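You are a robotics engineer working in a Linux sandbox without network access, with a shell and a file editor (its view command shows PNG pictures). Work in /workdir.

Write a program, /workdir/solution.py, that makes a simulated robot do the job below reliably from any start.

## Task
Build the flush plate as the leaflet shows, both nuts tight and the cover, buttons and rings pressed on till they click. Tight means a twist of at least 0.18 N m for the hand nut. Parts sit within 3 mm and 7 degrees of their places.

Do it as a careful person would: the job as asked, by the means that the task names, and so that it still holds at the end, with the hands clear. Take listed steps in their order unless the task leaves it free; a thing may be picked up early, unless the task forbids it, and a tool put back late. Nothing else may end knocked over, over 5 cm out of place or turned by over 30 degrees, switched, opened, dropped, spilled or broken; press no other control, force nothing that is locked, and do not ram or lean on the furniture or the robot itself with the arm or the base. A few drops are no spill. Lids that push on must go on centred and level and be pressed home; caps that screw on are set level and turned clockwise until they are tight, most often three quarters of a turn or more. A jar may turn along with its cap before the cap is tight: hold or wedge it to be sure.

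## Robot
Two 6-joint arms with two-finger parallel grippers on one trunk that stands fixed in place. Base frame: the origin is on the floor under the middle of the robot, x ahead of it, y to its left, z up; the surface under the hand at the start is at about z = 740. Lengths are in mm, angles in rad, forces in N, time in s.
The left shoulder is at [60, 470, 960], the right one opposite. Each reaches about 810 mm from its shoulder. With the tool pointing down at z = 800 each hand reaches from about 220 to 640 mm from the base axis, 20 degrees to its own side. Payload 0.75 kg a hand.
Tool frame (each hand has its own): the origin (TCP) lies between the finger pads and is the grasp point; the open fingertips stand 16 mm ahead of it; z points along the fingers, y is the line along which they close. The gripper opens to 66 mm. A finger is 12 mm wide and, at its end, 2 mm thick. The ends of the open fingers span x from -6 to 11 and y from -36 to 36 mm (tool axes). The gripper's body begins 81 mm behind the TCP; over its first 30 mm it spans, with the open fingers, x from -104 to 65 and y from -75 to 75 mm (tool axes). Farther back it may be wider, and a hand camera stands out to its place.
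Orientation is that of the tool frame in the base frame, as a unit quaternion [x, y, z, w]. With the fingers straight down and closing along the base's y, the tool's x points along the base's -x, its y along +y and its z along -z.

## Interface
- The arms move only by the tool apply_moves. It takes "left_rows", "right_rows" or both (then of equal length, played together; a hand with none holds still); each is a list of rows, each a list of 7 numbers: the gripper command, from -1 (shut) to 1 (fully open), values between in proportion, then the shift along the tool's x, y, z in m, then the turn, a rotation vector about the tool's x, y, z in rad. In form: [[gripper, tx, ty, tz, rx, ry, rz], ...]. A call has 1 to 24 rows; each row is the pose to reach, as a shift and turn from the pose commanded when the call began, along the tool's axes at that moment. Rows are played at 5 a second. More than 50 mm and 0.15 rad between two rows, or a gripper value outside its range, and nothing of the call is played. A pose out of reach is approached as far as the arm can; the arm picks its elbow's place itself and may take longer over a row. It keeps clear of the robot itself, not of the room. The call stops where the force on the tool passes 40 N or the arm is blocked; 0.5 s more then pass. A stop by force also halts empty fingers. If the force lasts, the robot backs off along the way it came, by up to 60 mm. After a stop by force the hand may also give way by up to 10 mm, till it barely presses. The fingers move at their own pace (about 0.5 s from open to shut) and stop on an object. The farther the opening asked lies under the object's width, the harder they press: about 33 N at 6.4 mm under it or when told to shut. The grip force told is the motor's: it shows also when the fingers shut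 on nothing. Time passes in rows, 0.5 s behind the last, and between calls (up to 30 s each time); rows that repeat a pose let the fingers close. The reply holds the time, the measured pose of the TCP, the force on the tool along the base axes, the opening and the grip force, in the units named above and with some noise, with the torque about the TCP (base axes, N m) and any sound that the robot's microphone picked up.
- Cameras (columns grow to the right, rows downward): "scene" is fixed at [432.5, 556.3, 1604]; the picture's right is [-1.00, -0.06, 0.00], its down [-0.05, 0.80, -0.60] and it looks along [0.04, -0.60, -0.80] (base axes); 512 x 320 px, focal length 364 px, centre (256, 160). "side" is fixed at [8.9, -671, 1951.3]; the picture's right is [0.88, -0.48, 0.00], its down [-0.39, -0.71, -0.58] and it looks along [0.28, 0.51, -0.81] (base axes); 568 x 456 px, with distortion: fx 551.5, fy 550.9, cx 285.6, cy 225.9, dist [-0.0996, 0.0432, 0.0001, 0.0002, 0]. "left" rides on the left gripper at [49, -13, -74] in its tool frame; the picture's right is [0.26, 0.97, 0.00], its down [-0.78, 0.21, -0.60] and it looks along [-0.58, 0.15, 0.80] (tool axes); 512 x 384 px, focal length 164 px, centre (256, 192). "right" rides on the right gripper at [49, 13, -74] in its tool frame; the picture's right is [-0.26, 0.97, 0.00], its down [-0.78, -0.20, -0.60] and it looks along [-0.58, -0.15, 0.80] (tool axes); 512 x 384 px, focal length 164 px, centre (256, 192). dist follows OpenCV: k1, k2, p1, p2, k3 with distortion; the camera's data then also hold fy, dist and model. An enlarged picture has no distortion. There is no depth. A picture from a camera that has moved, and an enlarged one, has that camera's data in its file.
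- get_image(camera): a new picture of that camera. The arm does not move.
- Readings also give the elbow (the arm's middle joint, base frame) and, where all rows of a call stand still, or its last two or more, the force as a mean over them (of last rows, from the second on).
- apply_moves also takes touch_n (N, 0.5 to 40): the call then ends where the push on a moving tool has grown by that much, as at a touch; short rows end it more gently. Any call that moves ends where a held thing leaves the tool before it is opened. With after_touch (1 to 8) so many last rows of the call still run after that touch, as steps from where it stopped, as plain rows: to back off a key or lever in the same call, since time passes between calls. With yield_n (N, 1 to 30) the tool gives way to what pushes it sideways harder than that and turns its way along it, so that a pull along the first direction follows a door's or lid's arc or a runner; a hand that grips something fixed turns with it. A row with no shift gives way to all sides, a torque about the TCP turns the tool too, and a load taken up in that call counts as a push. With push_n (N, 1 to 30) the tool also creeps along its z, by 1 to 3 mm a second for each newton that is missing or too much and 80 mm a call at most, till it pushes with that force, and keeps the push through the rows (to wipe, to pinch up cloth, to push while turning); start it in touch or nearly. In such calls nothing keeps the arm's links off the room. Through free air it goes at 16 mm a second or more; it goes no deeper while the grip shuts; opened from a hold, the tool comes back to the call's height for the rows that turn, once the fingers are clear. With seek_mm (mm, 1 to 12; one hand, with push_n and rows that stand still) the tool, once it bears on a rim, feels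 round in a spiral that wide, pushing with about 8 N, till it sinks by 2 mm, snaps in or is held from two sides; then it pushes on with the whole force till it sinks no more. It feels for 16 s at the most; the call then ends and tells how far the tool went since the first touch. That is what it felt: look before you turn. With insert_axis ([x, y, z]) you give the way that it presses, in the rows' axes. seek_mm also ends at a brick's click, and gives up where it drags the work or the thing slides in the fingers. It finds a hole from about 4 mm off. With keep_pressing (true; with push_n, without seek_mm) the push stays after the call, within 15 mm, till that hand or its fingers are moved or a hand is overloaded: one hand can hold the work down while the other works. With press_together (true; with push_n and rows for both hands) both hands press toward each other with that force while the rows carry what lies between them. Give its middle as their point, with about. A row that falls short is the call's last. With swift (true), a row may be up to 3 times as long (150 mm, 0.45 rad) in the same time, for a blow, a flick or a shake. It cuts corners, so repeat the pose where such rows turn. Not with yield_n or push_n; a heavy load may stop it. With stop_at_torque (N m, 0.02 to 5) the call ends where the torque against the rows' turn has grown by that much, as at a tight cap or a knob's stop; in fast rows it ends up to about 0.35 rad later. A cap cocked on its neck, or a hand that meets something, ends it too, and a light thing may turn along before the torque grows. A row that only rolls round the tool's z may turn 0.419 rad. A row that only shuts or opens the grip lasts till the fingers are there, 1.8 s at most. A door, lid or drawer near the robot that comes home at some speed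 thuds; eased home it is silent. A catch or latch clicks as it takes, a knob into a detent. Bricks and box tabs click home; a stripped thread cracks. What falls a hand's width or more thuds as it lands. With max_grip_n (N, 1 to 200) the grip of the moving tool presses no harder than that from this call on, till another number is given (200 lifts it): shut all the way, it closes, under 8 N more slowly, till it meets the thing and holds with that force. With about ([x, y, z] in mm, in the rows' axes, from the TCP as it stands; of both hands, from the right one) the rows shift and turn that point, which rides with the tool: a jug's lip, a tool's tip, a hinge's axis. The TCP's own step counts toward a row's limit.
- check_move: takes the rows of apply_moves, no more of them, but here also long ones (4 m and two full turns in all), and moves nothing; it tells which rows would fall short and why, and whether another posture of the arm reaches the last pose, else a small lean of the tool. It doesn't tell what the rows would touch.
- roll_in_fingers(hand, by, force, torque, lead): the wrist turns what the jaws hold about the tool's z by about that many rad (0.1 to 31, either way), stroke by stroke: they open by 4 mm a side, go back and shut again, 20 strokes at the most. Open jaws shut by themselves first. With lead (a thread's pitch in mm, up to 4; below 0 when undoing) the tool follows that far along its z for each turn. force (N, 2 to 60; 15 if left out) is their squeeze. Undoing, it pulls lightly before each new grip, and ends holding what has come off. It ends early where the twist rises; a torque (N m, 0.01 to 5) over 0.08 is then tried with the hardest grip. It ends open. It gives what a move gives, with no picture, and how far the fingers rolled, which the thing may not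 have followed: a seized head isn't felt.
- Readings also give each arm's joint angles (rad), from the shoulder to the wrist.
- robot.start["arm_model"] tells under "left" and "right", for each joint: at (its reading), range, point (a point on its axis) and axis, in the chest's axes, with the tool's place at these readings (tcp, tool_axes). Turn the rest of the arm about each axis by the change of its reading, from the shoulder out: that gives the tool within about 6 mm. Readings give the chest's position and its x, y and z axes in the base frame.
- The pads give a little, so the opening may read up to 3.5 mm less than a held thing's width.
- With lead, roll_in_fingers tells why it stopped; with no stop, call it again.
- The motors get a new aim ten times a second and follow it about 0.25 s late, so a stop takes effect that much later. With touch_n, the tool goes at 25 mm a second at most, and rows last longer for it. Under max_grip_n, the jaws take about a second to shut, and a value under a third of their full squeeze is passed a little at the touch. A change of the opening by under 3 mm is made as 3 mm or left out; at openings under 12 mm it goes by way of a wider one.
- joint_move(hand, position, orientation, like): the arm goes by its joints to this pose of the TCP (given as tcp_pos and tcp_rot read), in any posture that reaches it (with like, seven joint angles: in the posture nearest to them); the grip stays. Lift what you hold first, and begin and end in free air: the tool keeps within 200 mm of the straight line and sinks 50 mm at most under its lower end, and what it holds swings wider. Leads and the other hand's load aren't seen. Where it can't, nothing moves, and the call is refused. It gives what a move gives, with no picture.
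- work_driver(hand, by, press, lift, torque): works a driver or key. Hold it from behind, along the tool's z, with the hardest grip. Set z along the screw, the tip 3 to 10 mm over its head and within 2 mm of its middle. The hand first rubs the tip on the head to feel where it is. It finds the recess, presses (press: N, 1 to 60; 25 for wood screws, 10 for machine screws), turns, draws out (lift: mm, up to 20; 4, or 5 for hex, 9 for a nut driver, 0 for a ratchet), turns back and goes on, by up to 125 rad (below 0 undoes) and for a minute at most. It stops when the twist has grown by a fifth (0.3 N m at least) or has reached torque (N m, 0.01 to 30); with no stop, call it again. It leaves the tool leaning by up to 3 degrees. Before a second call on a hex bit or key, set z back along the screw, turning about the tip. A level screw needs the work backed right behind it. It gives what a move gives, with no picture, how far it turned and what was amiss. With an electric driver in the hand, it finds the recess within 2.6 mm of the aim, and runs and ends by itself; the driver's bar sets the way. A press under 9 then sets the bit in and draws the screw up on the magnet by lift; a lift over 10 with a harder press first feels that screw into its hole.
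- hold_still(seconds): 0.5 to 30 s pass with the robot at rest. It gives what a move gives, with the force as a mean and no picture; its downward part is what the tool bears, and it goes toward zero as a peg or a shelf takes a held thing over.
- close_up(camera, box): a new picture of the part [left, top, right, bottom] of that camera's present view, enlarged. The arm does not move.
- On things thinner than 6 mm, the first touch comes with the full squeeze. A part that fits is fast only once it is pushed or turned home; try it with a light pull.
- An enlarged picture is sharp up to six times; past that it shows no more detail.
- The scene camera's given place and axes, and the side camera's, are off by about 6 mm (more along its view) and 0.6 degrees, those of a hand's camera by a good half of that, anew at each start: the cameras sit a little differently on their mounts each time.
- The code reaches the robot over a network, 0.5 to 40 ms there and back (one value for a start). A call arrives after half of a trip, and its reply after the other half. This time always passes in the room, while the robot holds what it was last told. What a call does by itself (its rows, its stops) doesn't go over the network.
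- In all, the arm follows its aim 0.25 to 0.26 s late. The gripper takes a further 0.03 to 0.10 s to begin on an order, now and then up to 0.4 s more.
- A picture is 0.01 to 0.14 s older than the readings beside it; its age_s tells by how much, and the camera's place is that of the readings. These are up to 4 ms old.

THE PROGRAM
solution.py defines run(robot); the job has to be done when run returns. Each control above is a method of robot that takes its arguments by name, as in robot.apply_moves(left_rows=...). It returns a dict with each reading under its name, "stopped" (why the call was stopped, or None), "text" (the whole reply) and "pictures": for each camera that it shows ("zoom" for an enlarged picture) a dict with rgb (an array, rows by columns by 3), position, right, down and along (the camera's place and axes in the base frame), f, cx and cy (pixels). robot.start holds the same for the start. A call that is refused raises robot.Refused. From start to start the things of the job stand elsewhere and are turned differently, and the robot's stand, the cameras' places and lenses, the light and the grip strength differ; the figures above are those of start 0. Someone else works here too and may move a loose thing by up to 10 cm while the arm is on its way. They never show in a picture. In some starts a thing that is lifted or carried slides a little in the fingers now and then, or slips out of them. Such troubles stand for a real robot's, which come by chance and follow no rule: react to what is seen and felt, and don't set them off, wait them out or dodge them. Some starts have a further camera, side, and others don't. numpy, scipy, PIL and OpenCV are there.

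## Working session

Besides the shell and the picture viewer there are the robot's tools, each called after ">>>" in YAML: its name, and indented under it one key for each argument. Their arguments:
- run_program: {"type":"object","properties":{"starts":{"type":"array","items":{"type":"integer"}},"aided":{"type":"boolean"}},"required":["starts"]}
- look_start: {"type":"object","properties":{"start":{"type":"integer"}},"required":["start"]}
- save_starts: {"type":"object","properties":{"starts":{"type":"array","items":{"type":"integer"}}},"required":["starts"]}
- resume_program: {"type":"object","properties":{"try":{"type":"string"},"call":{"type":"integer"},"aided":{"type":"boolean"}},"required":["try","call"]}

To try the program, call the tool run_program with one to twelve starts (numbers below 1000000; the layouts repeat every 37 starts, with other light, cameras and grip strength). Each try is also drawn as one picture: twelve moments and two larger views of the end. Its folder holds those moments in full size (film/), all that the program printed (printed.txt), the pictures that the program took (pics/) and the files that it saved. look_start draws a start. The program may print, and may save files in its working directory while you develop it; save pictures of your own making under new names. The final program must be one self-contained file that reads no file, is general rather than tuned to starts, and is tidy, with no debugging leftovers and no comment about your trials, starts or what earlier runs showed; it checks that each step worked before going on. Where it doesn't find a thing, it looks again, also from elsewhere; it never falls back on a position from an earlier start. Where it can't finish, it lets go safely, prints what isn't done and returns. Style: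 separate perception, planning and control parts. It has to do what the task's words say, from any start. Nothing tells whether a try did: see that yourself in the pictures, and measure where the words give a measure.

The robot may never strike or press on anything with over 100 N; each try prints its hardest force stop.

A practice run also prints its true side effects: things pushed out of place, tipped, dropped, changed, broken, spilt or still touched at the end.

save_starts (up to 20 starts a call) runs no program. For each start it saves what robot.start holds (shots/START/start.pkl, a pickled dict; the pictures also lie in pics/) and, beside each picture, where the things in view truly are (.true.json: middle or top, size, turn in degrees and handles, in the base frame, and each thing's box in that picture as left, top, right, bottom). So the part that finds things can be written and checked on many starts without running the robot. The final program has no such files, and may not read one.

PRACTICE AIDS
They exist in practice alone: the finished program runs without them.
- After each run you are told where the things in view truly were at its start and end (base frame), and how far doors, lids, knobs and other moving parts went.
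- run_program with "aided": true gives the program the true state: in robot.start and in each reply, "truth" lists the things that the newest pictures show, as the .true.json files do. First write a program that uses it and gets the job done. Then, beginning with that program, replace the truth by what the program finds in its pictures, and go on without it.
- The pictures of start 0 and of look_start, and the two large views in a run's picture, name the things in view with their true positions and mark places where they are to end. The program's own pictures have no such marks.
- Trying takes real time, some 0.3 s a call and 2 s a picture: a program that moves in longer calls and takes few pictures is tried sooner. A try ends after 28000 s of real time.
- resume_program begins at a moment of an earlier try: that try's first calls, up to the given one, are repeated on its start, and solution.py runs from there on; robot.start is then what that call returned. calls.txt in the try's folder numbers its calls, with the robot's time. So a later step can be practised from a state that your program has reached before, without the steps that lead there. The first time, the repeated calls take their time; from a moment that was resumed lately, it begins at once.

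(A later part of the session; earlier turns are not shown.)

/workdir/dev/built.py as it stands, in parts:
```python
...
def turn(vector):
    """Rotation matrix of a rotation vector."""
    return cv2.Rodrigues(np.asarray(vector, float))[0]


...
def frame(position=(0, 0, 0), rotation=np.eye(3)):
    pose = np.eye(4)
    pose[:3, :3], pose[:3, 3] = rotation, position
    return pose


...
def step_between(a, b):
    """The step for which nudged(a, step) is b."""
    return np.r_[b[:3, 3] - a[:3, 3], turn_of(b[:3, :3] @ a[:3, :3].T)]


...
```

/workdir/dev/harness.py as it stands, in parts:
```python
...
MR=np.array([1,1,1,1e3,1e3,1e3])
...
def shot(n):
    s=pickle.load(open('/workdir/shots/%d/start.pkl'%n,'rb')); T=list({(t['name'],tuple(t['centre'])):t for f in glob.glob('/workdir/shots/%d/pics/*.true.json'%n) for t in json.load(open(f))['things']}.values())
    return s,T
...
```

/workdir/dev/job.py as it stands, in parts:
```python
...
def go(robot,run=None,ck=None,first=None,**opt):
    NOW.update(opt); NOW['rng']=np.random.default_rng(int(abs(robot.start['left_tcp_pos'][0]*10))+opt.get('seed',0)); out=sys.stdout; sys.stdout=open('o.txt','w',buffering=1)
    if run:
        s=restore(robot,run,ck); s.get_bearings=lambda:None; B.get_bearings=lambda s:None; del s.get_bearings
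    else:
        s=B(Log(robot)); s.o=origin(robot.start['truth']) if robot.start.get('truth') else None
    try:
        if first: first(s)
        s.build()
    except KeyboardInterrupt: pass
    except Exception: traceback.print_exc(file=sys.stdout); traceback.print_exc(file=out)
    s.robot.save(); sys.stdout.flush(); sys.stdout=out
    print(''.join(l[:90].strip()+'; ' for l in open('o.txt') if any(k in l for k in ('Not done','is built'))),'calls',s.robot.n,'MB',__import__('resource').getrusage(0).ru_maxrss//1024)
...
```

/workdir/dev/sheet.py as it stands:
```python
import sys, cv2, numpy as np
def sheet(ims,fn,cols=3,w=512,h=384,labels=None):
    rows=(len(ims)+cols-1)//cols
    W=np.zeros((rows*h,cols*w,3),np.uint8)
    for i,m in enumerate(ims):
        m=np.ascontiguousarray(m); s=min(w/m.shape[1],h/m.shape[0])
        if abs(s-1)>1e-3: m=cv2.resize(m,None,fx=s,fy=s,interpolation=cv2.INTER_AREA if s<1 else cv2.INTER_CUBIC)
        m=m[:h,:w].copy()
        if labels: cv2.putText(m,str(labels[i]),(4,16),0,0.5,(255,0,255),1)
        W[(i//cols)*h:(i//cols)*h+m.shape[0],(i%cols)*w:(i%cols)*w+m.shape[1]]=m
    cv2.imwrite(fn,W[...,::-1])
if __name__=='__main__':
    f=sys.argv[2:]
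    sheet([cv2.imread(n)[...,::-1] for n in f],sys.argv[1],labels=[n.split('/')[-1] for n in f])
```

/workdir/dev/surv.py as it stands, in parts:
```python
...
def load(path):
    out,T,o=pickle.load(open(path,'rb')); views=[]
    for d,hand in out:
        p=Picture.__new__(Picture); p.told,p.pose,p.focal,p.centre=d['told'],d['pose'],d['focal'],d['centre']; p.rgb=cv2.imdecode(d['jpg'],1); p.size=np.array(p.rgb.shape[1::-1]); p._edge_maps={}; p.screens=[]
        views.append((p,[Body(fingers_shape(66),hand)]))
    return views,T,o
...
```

```bash
cd /workdir; for r in 036 037 038 039; do python dev/summ.py $r | grep -v '^   ' | sed 's/takes.*nuts//; s/cpu.*//' | cut -c1-200; done; grep -n "stop_at_torque\|TWIST" /tmp/src_ctx6/h_job.py
```

```text
036_start19 FAILED  ['32deg z18. n22 0.81/-0.17 0.27/-0.15', '30deg z18. n14 0.00/-0.22 0.00/-0.27'] 
036_start5 built  ['31deg z18. n23 0.95/-0.32 0.00/-0.17', '36deg z18. n14 0.00/-0.27 0.00/-0.17'] 
036_start7 FAILED  ['33deg z18. n37 0.41/-0.35 0.41/-0.11', '35deg z18. n22 0.27/-0.34 0.27/-0.21'] 
036_start8 built  ['82deg z18. n18 0.27/-0.35 0.27/-0.3', '30deg z18. n14 0.00/-0.15 0.00/-0.15'] 
037_start12 FAILED  [] 
037_start13 built  ['32deg z18. n25 1.08/-0.34 0.00/-0.22', '32deg z18. n14 0.14/-0.2 0.14/-0.15'] 
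037_start14 built  ['30deg z18. n49 0.27/-0.22 0.41/-0.02', '49deg z18. n25 1.22/-0.28 0.27/-0.33'] 
037_start15 FAILED  [] 
037_start16 built  ['32deg z18. n26 0.81/-0.1 0.27/-0.1', '27deg z18. n14 0.54/-0.15 0.00/-0.23'] 
037_start19 FAILED  [] 
037_start20 FAILED  [] 
037_start23 FAILED  [] 
037_start4 FAILED  [] 
037_start7 FAILED  [] 
038_start1 built  [] 
038_start12 built  ['33deg z18. n22 0.68/-0.35 0.27/-0.18', '44deg z18. n14 0.14/-0.19 0.27/-0.1'] 
038_start15 FAILED  ['33deg z18. n31 0.54/-0.26 0.68/-0.09 0.27/-0.13', '33deg z18. n13 3.11/-0.07 0.54/-0.1'] 
038_start19 built  ['30deg z18. n22 0.41/-0.31 0.00/-0.25', '34deg z18. n14 0.54/-0.1 0.54/-0.14'] 
038_start20 built  ['33deg z18. n25 1.22/-0.29 0.14/-0.12', '31deg z18. n13 2.70/-0.29 0.14/-0.24'] 
038_start23 built  ['32deg z18. n25 1.08/-0.29 0.00/-0.37', '35deg z18. n14 2.97/-0.21 2.03/-0.13 0.41/-0.27'] 
038_start4 built  ['36deg z18. n30 1.08/-0.28 0.68/-0.08 0.68/-0.16 0.68/-0.15 0.68/-0.05 0.68/-0.12 0.27/-0.24', '32deg z18. n14 0.00/-0.19 0.14/-0.19'] 
038_start7 built  ['35deg z18. n37 0.41/-0.22 0.41/-0.09', '35deg z18. n22 0.27/-0.34 0.41/-0.23'] 
039_start10 built  ['34deg z18. n27 0.95/-0.28 0.41/-0.11', '30deg z18. n13 3.11/-0.08 0.41/-0.34'] 
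039_start11 FAILED  ['34deg z18. n20 1.76/-0.14 0.14/-0.12', '27deg z18. n17 ', '5deg z18. n2 0.27/-0.17 0.81/-0.13'] 
039_start15 built  ['31deg z18. n30 0.54/-0.26 0.68/-0.07', '43deg z18. n14 0.27/-0.18 0.27/-0.13'] 
039_start2 built  ['39deg z18. n23 0.54/-0.11 0.00/-0.27 0.00/-0.24', '28deg z18. n13 2.97/-0.14 0.68/-0.06'] 
039_start3 built  ['32deg z18. n19 1.76/-0.41 0.14/-0.18', '31deg z18. n14 1.35/-0.08 0.14/-0.17'] 
039_start4 built  ['32deg z18. n25 1.08/-0.18 0.14/-0.18', '32deg z18. n14 0.14/-0.1 0.14/-0.2'] 
039_start6 built  ['30deg z18. n30 0.41/-0.33 0.54/-0.15', '28deg z18. n13 2.97/-0.15 0.41/-0.11'] 
039_start9 built  ['33deg z18. n29 0.27/-0.29 0.27/-0.06', '25deg z18. n13 2.70/-0.22 0.27/-0.15'] 
301:                   max_grip_n=NUT_SQUEEZE, stop_at_torque=TIGHT)
```

```bash
cd /workdir; grep -n "TIGHT\|NUT_SQ" /tmp/src_ctx6/h_job.py | head -4; sed -n '/TIGHTEN near/,/LOSE/p' runs/039_start11/o.txt | grep -v locate | cut -c1-150 | tail -22; cat > dev/t27.py <<'E'
from harness import *
first,calls=pickle.load(open('/workdir/runs/%s/log.pkl'%sys.argv[1],'rb'))
for n,c in enumerate(calls):
    if 'stop_at_torque' in c[1] and int(sys.argv[2])<=n+first<=int(sys.argv[3]):
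        side='left' if 'left_rows' in c[1] else 'right'; r=c[2]
        print(n+first,len(c[1][side+'_rows']),r[side+'_finger_gap'],r[side+'_grip_force'],r[side+'_ft_torque'],r[side+'_force'],(r.get('stopped') or '')[:60])
E

```

```text
14:TIGHT = 0.3  # N m, the twist at which a nut is left
15:NUT_SQUEEZE = 26.0  # at which the pads slip round a nut before its thread can suffer
301:                   max_grip_n=NUT_SQUEEZE, stop_at_torque=TIGHT)
[324]     stroke 0.00 False gap 0.0 Tz -0.03 Fz -0.4 back 7.8
[326]   part near hand nut [-0.17 -0.11  0.38 -0.05 -0.23  0.  ] share 0.79 n 415 [-42.77   0.06  18.18]
     truth near hand nut [-73.  22.  26.] yaw -151.0 tilt 0 [18. 35.]
[330]     stroke 0.00 False gap 0.0 Tz -0.03 Fz 0.0 back 8.5
   LOSE near hand nut
[409] TIGHTEN near hand nut
[416]     up 3 h 3.6 [-0.28 -0.24  0.   -7.2  -0.61  3.06]
[420]     low 4 h -0.7 [-0.09  1.72  0.    2.41 -2.13 -2.13] Fz 3.6
   STOP stopped in row 5 (left hand): the torque grew by the amount asked; the commanded pose is now the measured one F [-5.2  6.6 -1.1] T [-0.2  -0.1
[422]     stroke 0.27 True gap 26.4 Tz -0.17 Fz -1.1 back 1.5
[424]   part near hand nut [-0.52  0.1  -0.24 -0.02 -0.41  0.  ] share 0.82 n 419 [-42.55   0.17  18.19]
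     truth near hand nut [-57. -21.  26.] yaw -152.0 tilt 0 [18. 35.]
   STOP stopped in row 9 (left hand): the torque grew by the amount asked; the commanded pose is now the measured one F [-4.9  6.4 -0.2] T [-0.17 -0.2
[426]     stroke 0.81 True gap 26.4 Tz -0.13 Fz -0.2 back 2.2
[428]   part near hand nut [ 0.1  -0.1  -0.03 -0.02 -0.33  0.  ] share 0.84 n 419 [-42.45   0.08  18.15]
     truth near hand nut [-57. -21.  26.] yaw -156.0 tilt 0 [18. 35.]
[429] FIT red push rod cpu 121 04:32:52 clock 728.3
[429] SURVEY 0
    search RED_ROD  1.3s 0.06 [-15  48   7] t0
    search RED_ROD  1.1s 0.06 [-15  48   7] t0
    search RED_ROD toppled 3.3s 0.00 [ 2 30 14] t90 | 0.00 [ 6 52 14] t90 | 0.00 [17 40 14] t90
[478] CLOSER [ 43.61 214.63  20.  ] 41
```

```bash
cd /workdir; sed -n '/TIGHTEN near/,/LOSE/p' runs/039_start11/o.txt | grep -v locate | cut -c1-120 | grep "stroke\|truth" | head -32 | tail -24; cd dev; PYTHONPATH=$PYTHONPATH:. python t27.py 039_start11 295 332
```

```text
[260]     stroke 3.24 False gap 26.4 Tz 0.0 Fz 0.3 back 1.0
     truth near hand nut [-42.   0.  30.] yaw 33.0 tilt 0 [21. 38.]
[266]     stroke 3.24 False gap 26.7 Tz 0.06 Fz 0.3 back 0.9
     truth near hand nut [-42.   0.  29.] yaw -152.0 tilt 0 [21. 38.]
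[272]     stroke 3.24 False gap 26.9 Tz 0.1 Fz 0.1 back 1.0
     truth near hand nut [-42.   0.  29.] yaw 23.0 tilt 0 [20. 37.]
[278]     stroke 3.24 False gap 26.9 Tz 0.05 Fz -0.7 back 1.2
     truth near hand nut [-42.   0.  28.] yaw -162.0 tilt 0 [20. 37.]
[284]     stroke 3.24 False gap 26.5 Tz 0.05 Fz -0.4 back 1.5
     truth near hand nut [-42.   0.  28.] yaw 10.0 tilt 0 [19. 36.]
[290]     stroke 3.24 False gap 26.3 Tz 0.1 Fz 0.2 back 0.9
     truth near hand nut [-42.   0.  27.] yaw -174.0 tilt 0 [19. 36.]
[296]     stroke 3.24 False gap 26.4 Tz 0.12 Fz 0.2 back 0.6
     truth near hand nut [-42.   0.  27.] yaw 4.0 tilt 0 [18. 35.]
[302]     stroke 3.24 False gap 26.0 Tz 0.21 Fz 0.6 back 0.8
     truth near hand nut [-42.   0.  26.] yaw -152.0 tilt 0 [18. 35.]
[306]     stroke 0.00 False gap 0.0 Tz -0.04 Fz -0.8 back 3.2
     truth near hand nut [-49.   7.  26.] yaw -153.0 tilt 0 [18. 35.]
[312]     stroke 0.00 False gap 0.0 Tz 0.05 Fz 0.3 back 5.9
     truth near hand nut [-58.  13.  26.] yaw -153.0 tilt 0 [18. 35.]
[318]     stroke 0.00 False gap 0.0 Tz -0.01 Fz 0.9 back 10.1
     truth near hand nut [-64.  16.  26.] yaw -153.0 tilt 0 [18. 35.]
[324]     stroke 0.00 False gap 0.0 Tz -0.03 Fz -0.4 back 7.8
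     truth near hand nut [-73.  22.  26.] yaw -151.0 tilt 0 [18. 35.]
299 24 26.8 23.1 [-0.28, -0.08, 0.32] [2.9, -6.1, -0.2] 
300 3 26.0 20.9 [0.31, 0.27, 0.21] [3.9, -9.7, 0.6] 
305 24 0.0 12.4 [-0.19, -0.13, -0.04] [-4.8, 4.0, -0.8] stopped in row 13 (left hand): the held thing left the tool;
309 24 0.0 22.8 [0.15, 0.12, 0.05] [13.6, -12.9, -0.7] 
310 3 0.0 22.6 [-0.25, -0.14, 0.05] [13.7, -11.0, 0.3] 
315 24 0.0 25.8 [0.12, 0.06, 0.05] [14.1, -12.1, 0.0] 
316 3 0.0 25.5 [0.07, -0.1, -0.01] [13.5, -13.3, 0.9] 
321 24 0.0 0.0 [0.17, -0.04, 0.01] [13.3, -11.0, -2.3] 
322 3 0.0 0.0 [0.09, -0.18, -0.03] [11.5, -9.1, -0.4] 
327 24 0.0 0.0 [-0.03, -0.14, -0.03] [11.6, -9.9, -0.4] 
328 3 0.0 0.1 [0.19, -0.06, -0.03] [13.6, -13.6, 0.0] 
```

```bash
cd /workdir; grep -c "stroke 0.00 False" runs/03[6-9]*/o.txt | grep -v ":0"; grep -H "left the tool\|slipped\|thud" runs/03[5-9]*/o.txt | cut -c1-130; sed -n '/FIT small flush/,/FIT large trim/p' runs/039_start3/o.txt | cut -c1-170 | head -50
```

```text
runs/039_start11/o.txt:5
runs/035_start0/o.txt:   STOP stopped in row 10 (right hand): the held thing left the tool; the commanded pose is now the measured
runs/035_start0/o.txt:Trying again: the right arm did not get through: stopped in row 10 (right hand): the held thing left the too
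runs/039_start11/o.txt:   STOP stopped in row 13 (left hand): the held thing left the tool; the commanded pose is now the measured
runs/039_start3/o.txt:   HEARD 'thud'
[670] FIT small flush button cpu 87 04:37:38 clock None
[670] TAKE small flush button right tilt 0 w 34 cost 0.0 from [ -82.99 -210.09   -0.07] to [  0. -42.  35.]
[673]   part small flush button [-0.15  0.54 -0.35 -0.08  0.12 -0.  ] share 0.86 n 375 [ -83.14 -209.55   -0.42]
     truth small flush button [ -82. -209.   12.] yaw -117.0 tilt 0 [ 0. 24.]
[675]     up 1 h 4.2 [ -0.54   0.33   0.     3.93 -14.57   5.  ]
[677]     low 2 h 0.6 [  1.42   0.55   0.     9.57 -13.72  -1.5 ] Fz 4.1
Trying again: the fingers got no proper hold of the small flush button.
[680] TAKE small flush button right tilt 0 w 34 cost 0.0 from [ -83.86 -208.32   -0.42] to [  0. -42.  35.]
   LOSE small flush button
[683]   part small flush button [-0.48 -0.94 -0.02  0.02 -0.03  0.  ] share 0.06 n 397 None
Trying again: the small flush button is not where it was expected.
[683] SURVEY 0
    search SMALL_BUTTON  2.6s 0.37 [  14 -200    0] t0 | 0.23 [-16  46  45] t0 | 0.16 [-13  52  45] t0
    search SMALL_BUTTON  1.9s 0.37 [  14 -200    0] t0 | 0.23 [-16  46  45] t0 | 0.16 [-13  52  45] t0
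    search SMALL_BUTTON toppled 24.0s 0.60 [  20 -205   24] t179 | 0.33 [  26 -209    0] t44 | 0.28 [-7 58 50] t25
[732] CLOSER [ -83.86 -208.32   20.  ] 52
    search SMALL_BUTTON  0.0s 
    search SMALL_BUTTON toppled 0.2s 
[742] CLOSER [  20.   -204.73   12.18] 52
    search SMALL_BUTTON  0.2s 0.28 [  17 -205   -1] t0
    search SMALL_BUTTON toppled 0.9s 0.51 [  19 -205   25] t180 | 0.44 [  29 -204   -3] t43 | 0.37 [  23 -213   -1] t38
[751] TAKE small flush button right tilt 50 w 34 cost 4.9 from [  18.73 -204.68   24.92] to [-113.77  -74.36   14.25]
      locate right [1.   1.1  2.69 2.86 3.2  1.29] share 0.83 n 317
[754]   part small flush button [ 0.34  1.54 -2.    9.05  4.44  0.03] share 0.69 n 439 [  19.12 -203.25   22.92]
     truth small flush button [  20. -204.   12.] yaw -49.0 tilt 180 [ 0. 24.]
[757]     up 2 h 2.8 [-0.73 -1.05  0.   -7.96 -7.   -3.37]
[761]     low 4 h 1.1 [ 1.78  0.22  0.   -7.22 -9.27  3.56] Fz 4.1
[765]   held [ 0.4  -0.13 -0.88 -1.6   0.39  1.99] share 0.66 n 416 at [  25.63 -199.11   52.28] axis [ 8.29 15.61] gap 32.2
[769]   held [ 0.02 -0.01  0.01 -0.88  0.15  1.03] share 0.61 n 414 at [-110.4   -73.72  120.48] axis [ 822.89 -451.02] gap 32.2
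[775]     up 5 h 95.4 [  1.13  20.79   0.   233.12 -55.3  -30.35]
[795]     low 20 h 107.4 [ -4.19  -0.35   0.   -23.28  15.67 -18.8 ] Fz 2.1
   HEARD 'thud'
   LOSE small flush button
[798] SURVEY 0
    search SMALL_BUTTON  2.6s 0.23 [-103  -78    0] t0 | 0.21 [-17  45  46] t0 | 0.17 [-14  52  46] t0
    search SMALL_BUTTON  1.9s 0.23 [-103  -78    0] t0 | 0.21 [-17  45  46] t0 | 0.17 [-14  52  46] t0
    search SMALL_BUTTON toppled 22.6s 0.62 [-113  -72    8] t57 | 0.35 [-141  344    8] t91 | 0.28 [-102  -68    4] t39
[847] CLOSER [-109.58  -74.01   20.  ] 52
    search SMALL_BUTTON  0.2s 0.26 [-102  -79    1] t0
    search SMALL_BUTTON toppled 0.9s 0.65 [-113  -72    8] t57 | 0.31 [-103  -72    2] t23 | 0.29 [-107  -80    2] t20
[857] TAKE small flush button right tilt 35 w 34 cost 1.6 from [-113.21  -72.3     8.48] to [  0. -42.  35.]
[861]   part small flush button [ 0.36 -0.19 -1.64  2.97 -0.43 -4.24] share 0.63 n 356 [-112.83  -72.43    6.85]
     truth small flush button [-104.  -76.   14.] yaw 95.0 tilt 57 [-12.  41.]
[864]     up 2 h 6.7 [ 0.89  0.71 -0.    5.06 -8.09  5.51]
[872]     low 8 h -1.1 [ 0.65  0.87  0.    4.79 -9.61  7.68] Fz 3.9
[876]   held [  0.35  -0.24  -0.99 -31.38 -26.33  20.53] share 0.67 n 384 at [-112.35  -70.31   35.27] axis [ 695.24 -467.72] gap 32.2
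[879]   held [-0.04 -0.04  0.09 -1.33 -1.55  0.79] share 0.62 n 380 at [ -3.23 -44.74  67.71] axis [10.19 -2.29] gap 32.2
[881]     up 1 h 7.5 [ 1.03  1.38  0.    7.94 -2.68 -0.57]
      locate right [ 0.19 -0.14  0.07  0.19 -0.8   0.47] share 0.74 n 953
[884]   held [ 0.08  0.03 -0.13  0.17  0.52 -0.03] share 0.68 n 380 at [  0.39 -41.05  49.8 ] axis [-7.98 -3.07] gap 32.2
```

```bash
cd /workdir/dev; cat > t28.py <<'E'
from harness import *
first,calls=pickle.load(open('/workdir/runs/%s/log.pkl'%sys.argv[1],'rb'))
for n in range(int(sys.argv[2]),int(sys.argv[3])+1):
    c=calls[n-first]; r=c[2]
    if c[0]!='apply_moves': print(n,c[0],[(t['centre'],t['tilt']) for t in r.get('truth',[]) if t['name']==sys.argv[4]]); continue
    side='left' if 'left_rows' in c[1] else 'right'
    print(n,side,len(c[1][side+'_rows']),'g%.2f'%c[1][side+'_rows'][-1][0],r[side+'_tcp_pos'],np.round(r[side+'_joint angles'],2),r[side+'_finger_gap'],r[side+'_grip_force'],r[side+'_force'],(r.get('stopped') or '')[:60],r.get('heard'),[(t['centre'],t['tilt']) for t in r.get('truth',[]) if t['name']==sys.argv[4]])
E
PYTHONPATH=$PYTHONPATH:. python t28.py 039_start3 675 683 "small flush button"; PYTHONPATH=$PYTHONPATH:. python t28.py 039_start3 763 773 "small flush button"; PYTHONPATH=$PYTHONPATH:. python - <<'E'
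from harness import *
s,T=shot(3); m=s['arm_model']['right']; print(np.round(m['range'],2).tolist())
E
```

```text
675 right 2 g0.45 [344.4, -290.7, 792.2] [ 0.55  0.31  0.    2.17  0.04  0.65 -0.03] 47.6 0.0 [2.1, 0.5, 4.3]  None [([442.0, -289.0, 761.0], 180)]
676 right 2 g0.45 [340.8, -292.1, 785.5] [ 0.56  0.32  0.    2.18  0.03  0.64 -0.02] 47.6 0.1 [-0.6, -0.8, 1.9]  None [([442.0, -289.0, 761.0], 180)]
677 right 2 g0.45 [340.6, -292.1, 780.4] [ 0.56  0.34  0.    2.18  0.03  0.62 -0.02] 47.6 0.1 [1.9, 0.9, 4.1]  None [([442.0, -289.0, 761.0], 180)]
678 right 3 g-1.00 [340.2, -291.0, 780.2] [ 0.56  0.34  0.    2.18  0.03  0.61 -0.03] 0.0 23.5 [1.5, 1.2, 4.3]  None [([442.0, -289.0, 761.0], 180)]
679 right 3 g-0.70 [340.2, -290.9, 780.2] [ 0.56  0.34  0.    2.18  0.03  0.61 -0.03] 10.0 0.0 [-1.5, -1.7, -0.2]  None [([442.0, -289.0, 761.0], 180)]
680 right 6 g-0.70 [343.8, -288.0, 824.3] [ 0.55  0.22  0.    2.15  0.04  0.74 -0.07] 10.0 0.1 [-0.4, -0.3, -7.2]  None [([442.0, -289.0, 761.0], 180)]
681 right 5 g0.45 [347.1, -289.2, 813.8] [ 0.55  0.25  0.    2.16  0.04  0.7  -0.07] 48.0 0.2 [1.5, 1.5, 3.7]  None [([442.0, -289.0, 761.0], 180)]
682 get_image [([442.0, -289.0, 761.0], 180)]
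683 close_up [([442.0, -289.0, 761.0], 180)]
763 right 4 g-1.00 [454.6, -293.8, 798.3] [ 0.05  0.63  0.    1.9   1.16  1.02 -2.48] 32.2 33.3 [6.6, 0.5, -7.4]  None [([449.0, -285.0, 790.0], 179)]
764 get_image [([449.0, -285.0, 790.0], 179)]
765 close_up [([449.0, -285.0, 790.0], 179)]
766 right 24 g-1.00 [284.4, -228.8, 848.6] [ 1.14  0.45  0.    1.89 -0.56  1.38 -1.15] 32.2 33.0 [-3.3, -6.9, 1.1]  None [([294.0, -232.0, 850.0], 89)]
767 right 10 g-1.00 [310.9, -165.2, 869.2] [ 1.31  0.54  0.    1.83 -0.97  1.39 -0.88] 32.2 32.2 [-2.9, -6.1, 3.5]  None [([322.0, -164.0, 874.0], 70)]
768 get_image [([322.0, -164.0, 874.0], 70)]
769 close_up [([322.0, -164.0, 874.0], 70)]
770 right 16 g-1.00 [312.0, -163.8, 872.1] [ 1.31  0.52  0.    1.84 -0.99  1.38 -0.87] 32.2 33.1 [0.3, 1.4, 4.4]  None [([323.0, -162.0, 877.0], 70)]
771 right 4 g-1.00 [311.9, -164.3, 871.8] [ 1.31  0.52  0.    1.84 -0.99  1.37 -0.87] 32.2 33.0 [0.2, 1.6, 2.6]  None [([323.0, -162.0, 877.0], 70)]
772 right 3 g-1.00 [311.8, -164.3, 871.6] [ 1.31  0.52  0.    1.84 -0.99  1.37 -0.87] 32.2 33.1 [0.3, 2.2, 2.9]  None [([323.0, -162.0, 877.0], 70)]
773 right 2 g-1.00 [311.7, -163.3, 870.1] [ 1.31  0.52  0.    1.85 -0.99  1.36 -0.86] 32.2 33.3 [-0.7, 0.4, 2.8]  None [([322.0, -161.0, 875.0], 70)]
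[[-3.05, 3.05], [-1.82, 1.22], [0.0, 0.0], [0.03, 3.11], [-3.05, 3.05], [-1.83, 2.2], [-3.05, 3.05]]
```

```bash
cd /workdir/dev; PYTHONPATH=$PYTHONPATH:. python - <<'E'
from harness import *
first,calls=pickle.load(open('/workdir/runs/039_start3/log.pkl','rb'))
for n in (767,770): 
    t=calls[n][2]['text']; print(n,t[:t.find('left_tcp_pos')][:500], '...', t[-300:] if 'truth' not in t[-300:] else '')
r=calls[770][2]; R=Rotation.from_quat(r['right_tcp_rot']).as_matrix(); print(R[:,2],np.array(r['right_tcp_pos'])-200*R[:,2],r['right_elbow'],r['left_tcp_pos'],r['left_elbow'], r.keys())
# all replies that mention anything about reach
import re,collections
C=collections.Counter()
for d in sorted(glob.glob('/workdir/runs/03[89]_*')):
    first,calls=pickle.load(open(d+'/log.pkl','rb'))
    for c in calls:
        if c[0]=='apply_moves':
            t=c[2]['text']; t=re.sub(r'[-\d.]+','#',t[:t.find('clock')]); C[t[:200]]+=1
for k,v in C.most_common(12): print(v,repr(k))
E
```

```text
767 clock: 1075.1
 ... ight hand out of reach, approached as far as the arm can: row 7 (row 7: the arm would meet the robot's body; short by 12.0 mm and 0.0 rad)
right joints allow a turn about the tool's z of: [0.0, -2.094]
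chest position: [-0.0, 0.1, 960.0]
chest axes: [[1.0, 0.0, 0.0], [0.0, 1.0, 0.0], [0.0, 0.0, 1.0]]
770 clock: 1078.8
 ... 
right hand out of reach, approached as far as the arm can: row 12 (row 12: the arm would meet the robot's body; short by 4.0 mm and 0.0 rad)
right joints allow a turn about the tool's z of: [0.0, 0.0]
chest position: [-0.0, 0.1, 960.0]
chest axes: [[1.0, 0.0, 0.0], [0.0, 1.0, 0.0], [0.0, 0.0, 1.0]]
[ 0.72 -0.46 -0.52] [167.48 -72.37 975.8 ] [112.9, -275.1, 1189.9] [260.7, 375.6, 1002.0] [-24.9, 500.9, 1252.1] dict_keys(['stopped', 'text', 'clock', 'left_tcp_pos', 'left_tcp_rot', 'left_force', 'left_ft_torque', 'left_finger_gap', 'left_grip_force', 'left_joint angles', 'left_elbow', 'right_tcp_pos', 'right_tcp_rot', 'right_force', 'right_ft_torque', 'right_finger_gap', 'right_grip_force', 'right_joint angles', 'right_elbow', 'right hand out of reach, approached as far as the arm can', "right joints allow a turn about the tool's z of", 'chest position', 'chest axes', 'truth', 'pictures'])
7716 ''
```

```bash
cd /workdir/dev; PYTHONPATH=$PYTHONPATH:. python - <<'E'
from harness import *
import re,collections
W=[]
for d in sorted(glob.glob('/workdir/runs/0[23]*')):
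    try: first,calls=pickle.load(open(d+'/log.pkl','rb'))
    except Exception: continue
    for n,c in enumerate(calls):
        if c[0]=='apply_moves':
            r=c[2]
            for side in ('left','right'):
                if side+'_rows' not in c[1]: continue
                R=Rotation.from_quat(r[side+'_tcp_rot']).as_matrix(); w=np.array(r[side+'_tcp_pos'])-200*R[:,2]
                k=[v for k,v in r.items() if 'out of reach' in k]
                W.append((*w,bool(k and 'body' in k[0])))
                if k: print(d.split('/')[-1],n+first,side,w.round(),k[0][:100])
W=np.array(W); o=np.argsort(np.hypot(W[:,0],W[:,1])); print(W[o[:400:14]].round())
E
```

```text
039_start3 767 right [168. -71. 973.] row 7 (row 7: the arm would meet the robot's body; short by 12.0 mm and 0.0 rad)
039_start3 770 right [167. -72. 976.] row 12 (row 12: the arm would meet the robot's body; short by 4.0 mm and 0.0 rad)
039_start3 771 right [167. -73. 975.] row 1 (row 1: the arm would meet the robot's body; short by 25.0 mm and 0.017 rad)
039_start3 772 right [167. -73. 975.] row 1 (row 1: the arm would meet the robot's body; short by 26.0 mm and 0.035 rad)
039_start3 773 right [167. -73. 975.] row 1 (row 1: the arm would meet the robot's body; short by 5.0 mm and 0.052 rad)
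039_start3 774 right [167. -73. 975.] row 1 (row 1: the arm would meet the robot's body; short by 6.0 mm and 0.07 rad)
039_start3 775 right [167. -73. 975.] row 1 (row 1: the arm would meet the robot's body; short by 6.0 mm and 0.07 rad)
039_start3 776 right [167. -73. 975.] row 1 (row 1: the arm would meet the robot's body; short by 6.0 mm and 0.07 rad)
039_start3 777 right [167. -73. 974.] row 1 (row 1: the arm would meet the robot's body; short by 6.0 mm and 0.07 rad)
039_start3 778 right [167. -73. 974.] row 1 (row 1: the arm would meet the robot's body; short by 6.0 mm and 0.07 rad)
039_start3 779 right [167. -73. 975.] row 1 (row 1: the arm would meet the robot's body; short by 6.0 mm and 0.07 rad)
039_start3 780 right [167. -73. 975.] row 1 (row 1: the arm would meet the robot's body; short by 7.0 mm and 0.07 rad)
039_start3 781 right [167. -73. 974.] row 1 (row 1: the arm would meet the robot's body; short by 6.0 mm and 0.07 rad)
039_start3 782 right [167. -73. 974.] row 1 (row 1: the arm would meet the robot's body; short by 6.0 mm and 0.052 rad)
039_start3 783 right [167. -73. 974.] row 1 (row 1: the arm would meet the robot's body; short by 6.0 mm and 0.052 rad)
039_start3 784 right [167. -73. 974.] row 1 (row 1: the arm would meet the robot's body; short by 6.0 mm and 0.052 rad)
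039_start3 785 right [167. -73. 974.] row 1 (row 1: the arm would meet the robot's body; short by 6.0 mm and 0.052 rad)
039_start3 786 right [167. -73. 974.] row 1 (row 1: the arm would meet the robot's body; short by 6.0 mm and 0.052 rad)
039_start3 787 right [167. -73. 974.] row 1 (row 1: the arm would meet the robot's body; short by 7.0 mm and 0.052 rad)
039_start3 788 right [167. -73. 974.] row 1 (row 1: the arm would meet the robot's body; short by 6.0 mm and 0.052 rad)
039_start3 789 right [167. -74. 974.] row 1 (row 1: the arm would meet the robot's body; short by 7.0 mm and 0.052 rad)
039_start3 790 right [167. -74. 974.] row 1 (row 1: the arm would meet the robot's body; short by 6.0 mm and 0.052 rad)
039_start3 791 right [167. -74. 974.] row 1 (row 1: the arm would meet the robot's body; short by 6.0 mm and 0.052 rad)
039_start3 792 right [167. -73. 973.] row 1 (row 1: the arm would meet the robot's body; short by 7.0 mm and 0.052 rad)
039_start3 793 right [167. -73. 973.] row 1 (row 1: the arm would meet the robot's body; short by 5.0 mm and 0.052 rad)
039_start3 794 right [167. -74. 974.] row 1 (row 1: the arm would meet the robot's body; short by 6.0 mm and 0.052 rad)
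039_start3 795 right [167. -74. 974.] row 1 (row 1: the arm would meet the robot's body; short by 7.0 mm and 0.052 rad)
039_start3 796 right [167. -74. 974.] row 1 (row 1: the arm would meet the robot's body; short by 21.0 mm and 0.14 rad)
[[ 166.  -75. 1016.    0.]
 [ 167.  -73.  973.    1.]
 [ 167.  -73.  975.    1.]
 [ 228.  115.  892.    0.]
 [ 264.   54.  986.    0.]
 [ 267.  -56.  981.    0.]
 [ 274.  -29. 1005.    0.]
 [ 277.  -32.  977.    0.]
 [ 284.  -38.  975.    0.]
 [ 288.  -44. 1006.    0.]
 [ 290.  -45.  968.    0.]
 [ 294.   25.  964.    0.]
 [ 288.  -79.  970.    0.]
 [ 292.   75. 1003.    0.]
 [ 293.   75. 1023.    0.]
 [ 303.  -19.  932.    0.]
 [ 296.   73.  993.    0.]
 [ 306.   -9.  960.    0.]
 [ 309.   -5. 1011.    0.]
 [ 291.  105. 1010.    0.]
 [ 295.  -98.  997.    0.]
 [ 296.  105. 1005.    0.]
 [ 299.  -99.  985.    0.]
 [ 316.  -25. 1003.    0.]
 [ 317.  -11.  990.    0.]
 [ 320.  -10. 1005.    0.]
 [ 322.   18.  955.    0.]
 [ 311.   94.  957.    0.]
 [ 326.  -10.  998.    0.]]
```

```bash
cd /workdir/dev; PYTHONPATH=$PYTHONPATH:. python - <<'E'
from harness import *
first,calls=pickle.load(open('/workdir/runs/039_start3/log.pkl','rb'))
def told(r): return frame(r['right_tcp_pos'],Rotation.from_quat(r['right_tcp_rot']).as_matrix())
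aim=told(calls[0][2])
for n,c in enumerate(calls):
    if c[0]=='apply_moves' and 'right_rows' in c[1]:
        row=np.array(c[1]['right_rows'][-1]); aim=aim@frame(row[1:4]*1000,turn(row[4:]))
        if c[2].get('stopped'): aim=told(c[2])
        if n in (760,763,766,767,770,771,772,780,795,796,797,798) or 798<n<880 and n%4==0: print(n,step_between(told(c[2]),aim)*MR,len(c[1]['right_rows']),(c[2].get('stopped') or '')[:40])
E
```

```text
760 [ -2.32  -6.48  -4.32 -17.01  -6.21 -29.9 ] 2 
763 [ -3.55  -4.85   6.08 -10.15 -10.17 -16.36] 4 
766 [ -3.43   2.35  -2.26 -10.1   -0.04 -16.78] 24 
767 [ -2.62   0.44 -61.58   7.57   2.   -28.68] 10 
770 [ -5.64  -1.35 -90.64  -7.46   7.04 -32.72] 16 
771 [ -21.26  -37.19 -181.29  -41.29   26.99  -86.78] 4 
772 [ -40.83  -95.29 -254.91 -134.8    50.32 -130.47] 3 
780 [ -73.13  -28.42 -317.1   708.77  -21.62 -607.19] 2 
795 [ -178.54   130.54  -338.66  1417.92   151.22 -2186.57] 2 
796 [-0.14 -0.47 -1.99 -5.55  1.36 -0.31] 20 
797 [ 0.26 -0.27 -1.69 -5.17 -0.41  2.63] 3 
798 [ 1.84  2.83  8.26 18.35 -7.92  1.48] 6 
852 [ 3.18  1.36 -1.32 -6.72 -0.91  3.22] 12 
864 [  6.81   3.23   8.76   3.58 -27.37   6.31] 2 
868 [  0.91  -1.49  -2.83 -13.66  -1.19  -0.5 ] 2 
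872 [ 1.49 -1.78 -3.65 -6.01 -3.31 -2.4 ] 2 
```

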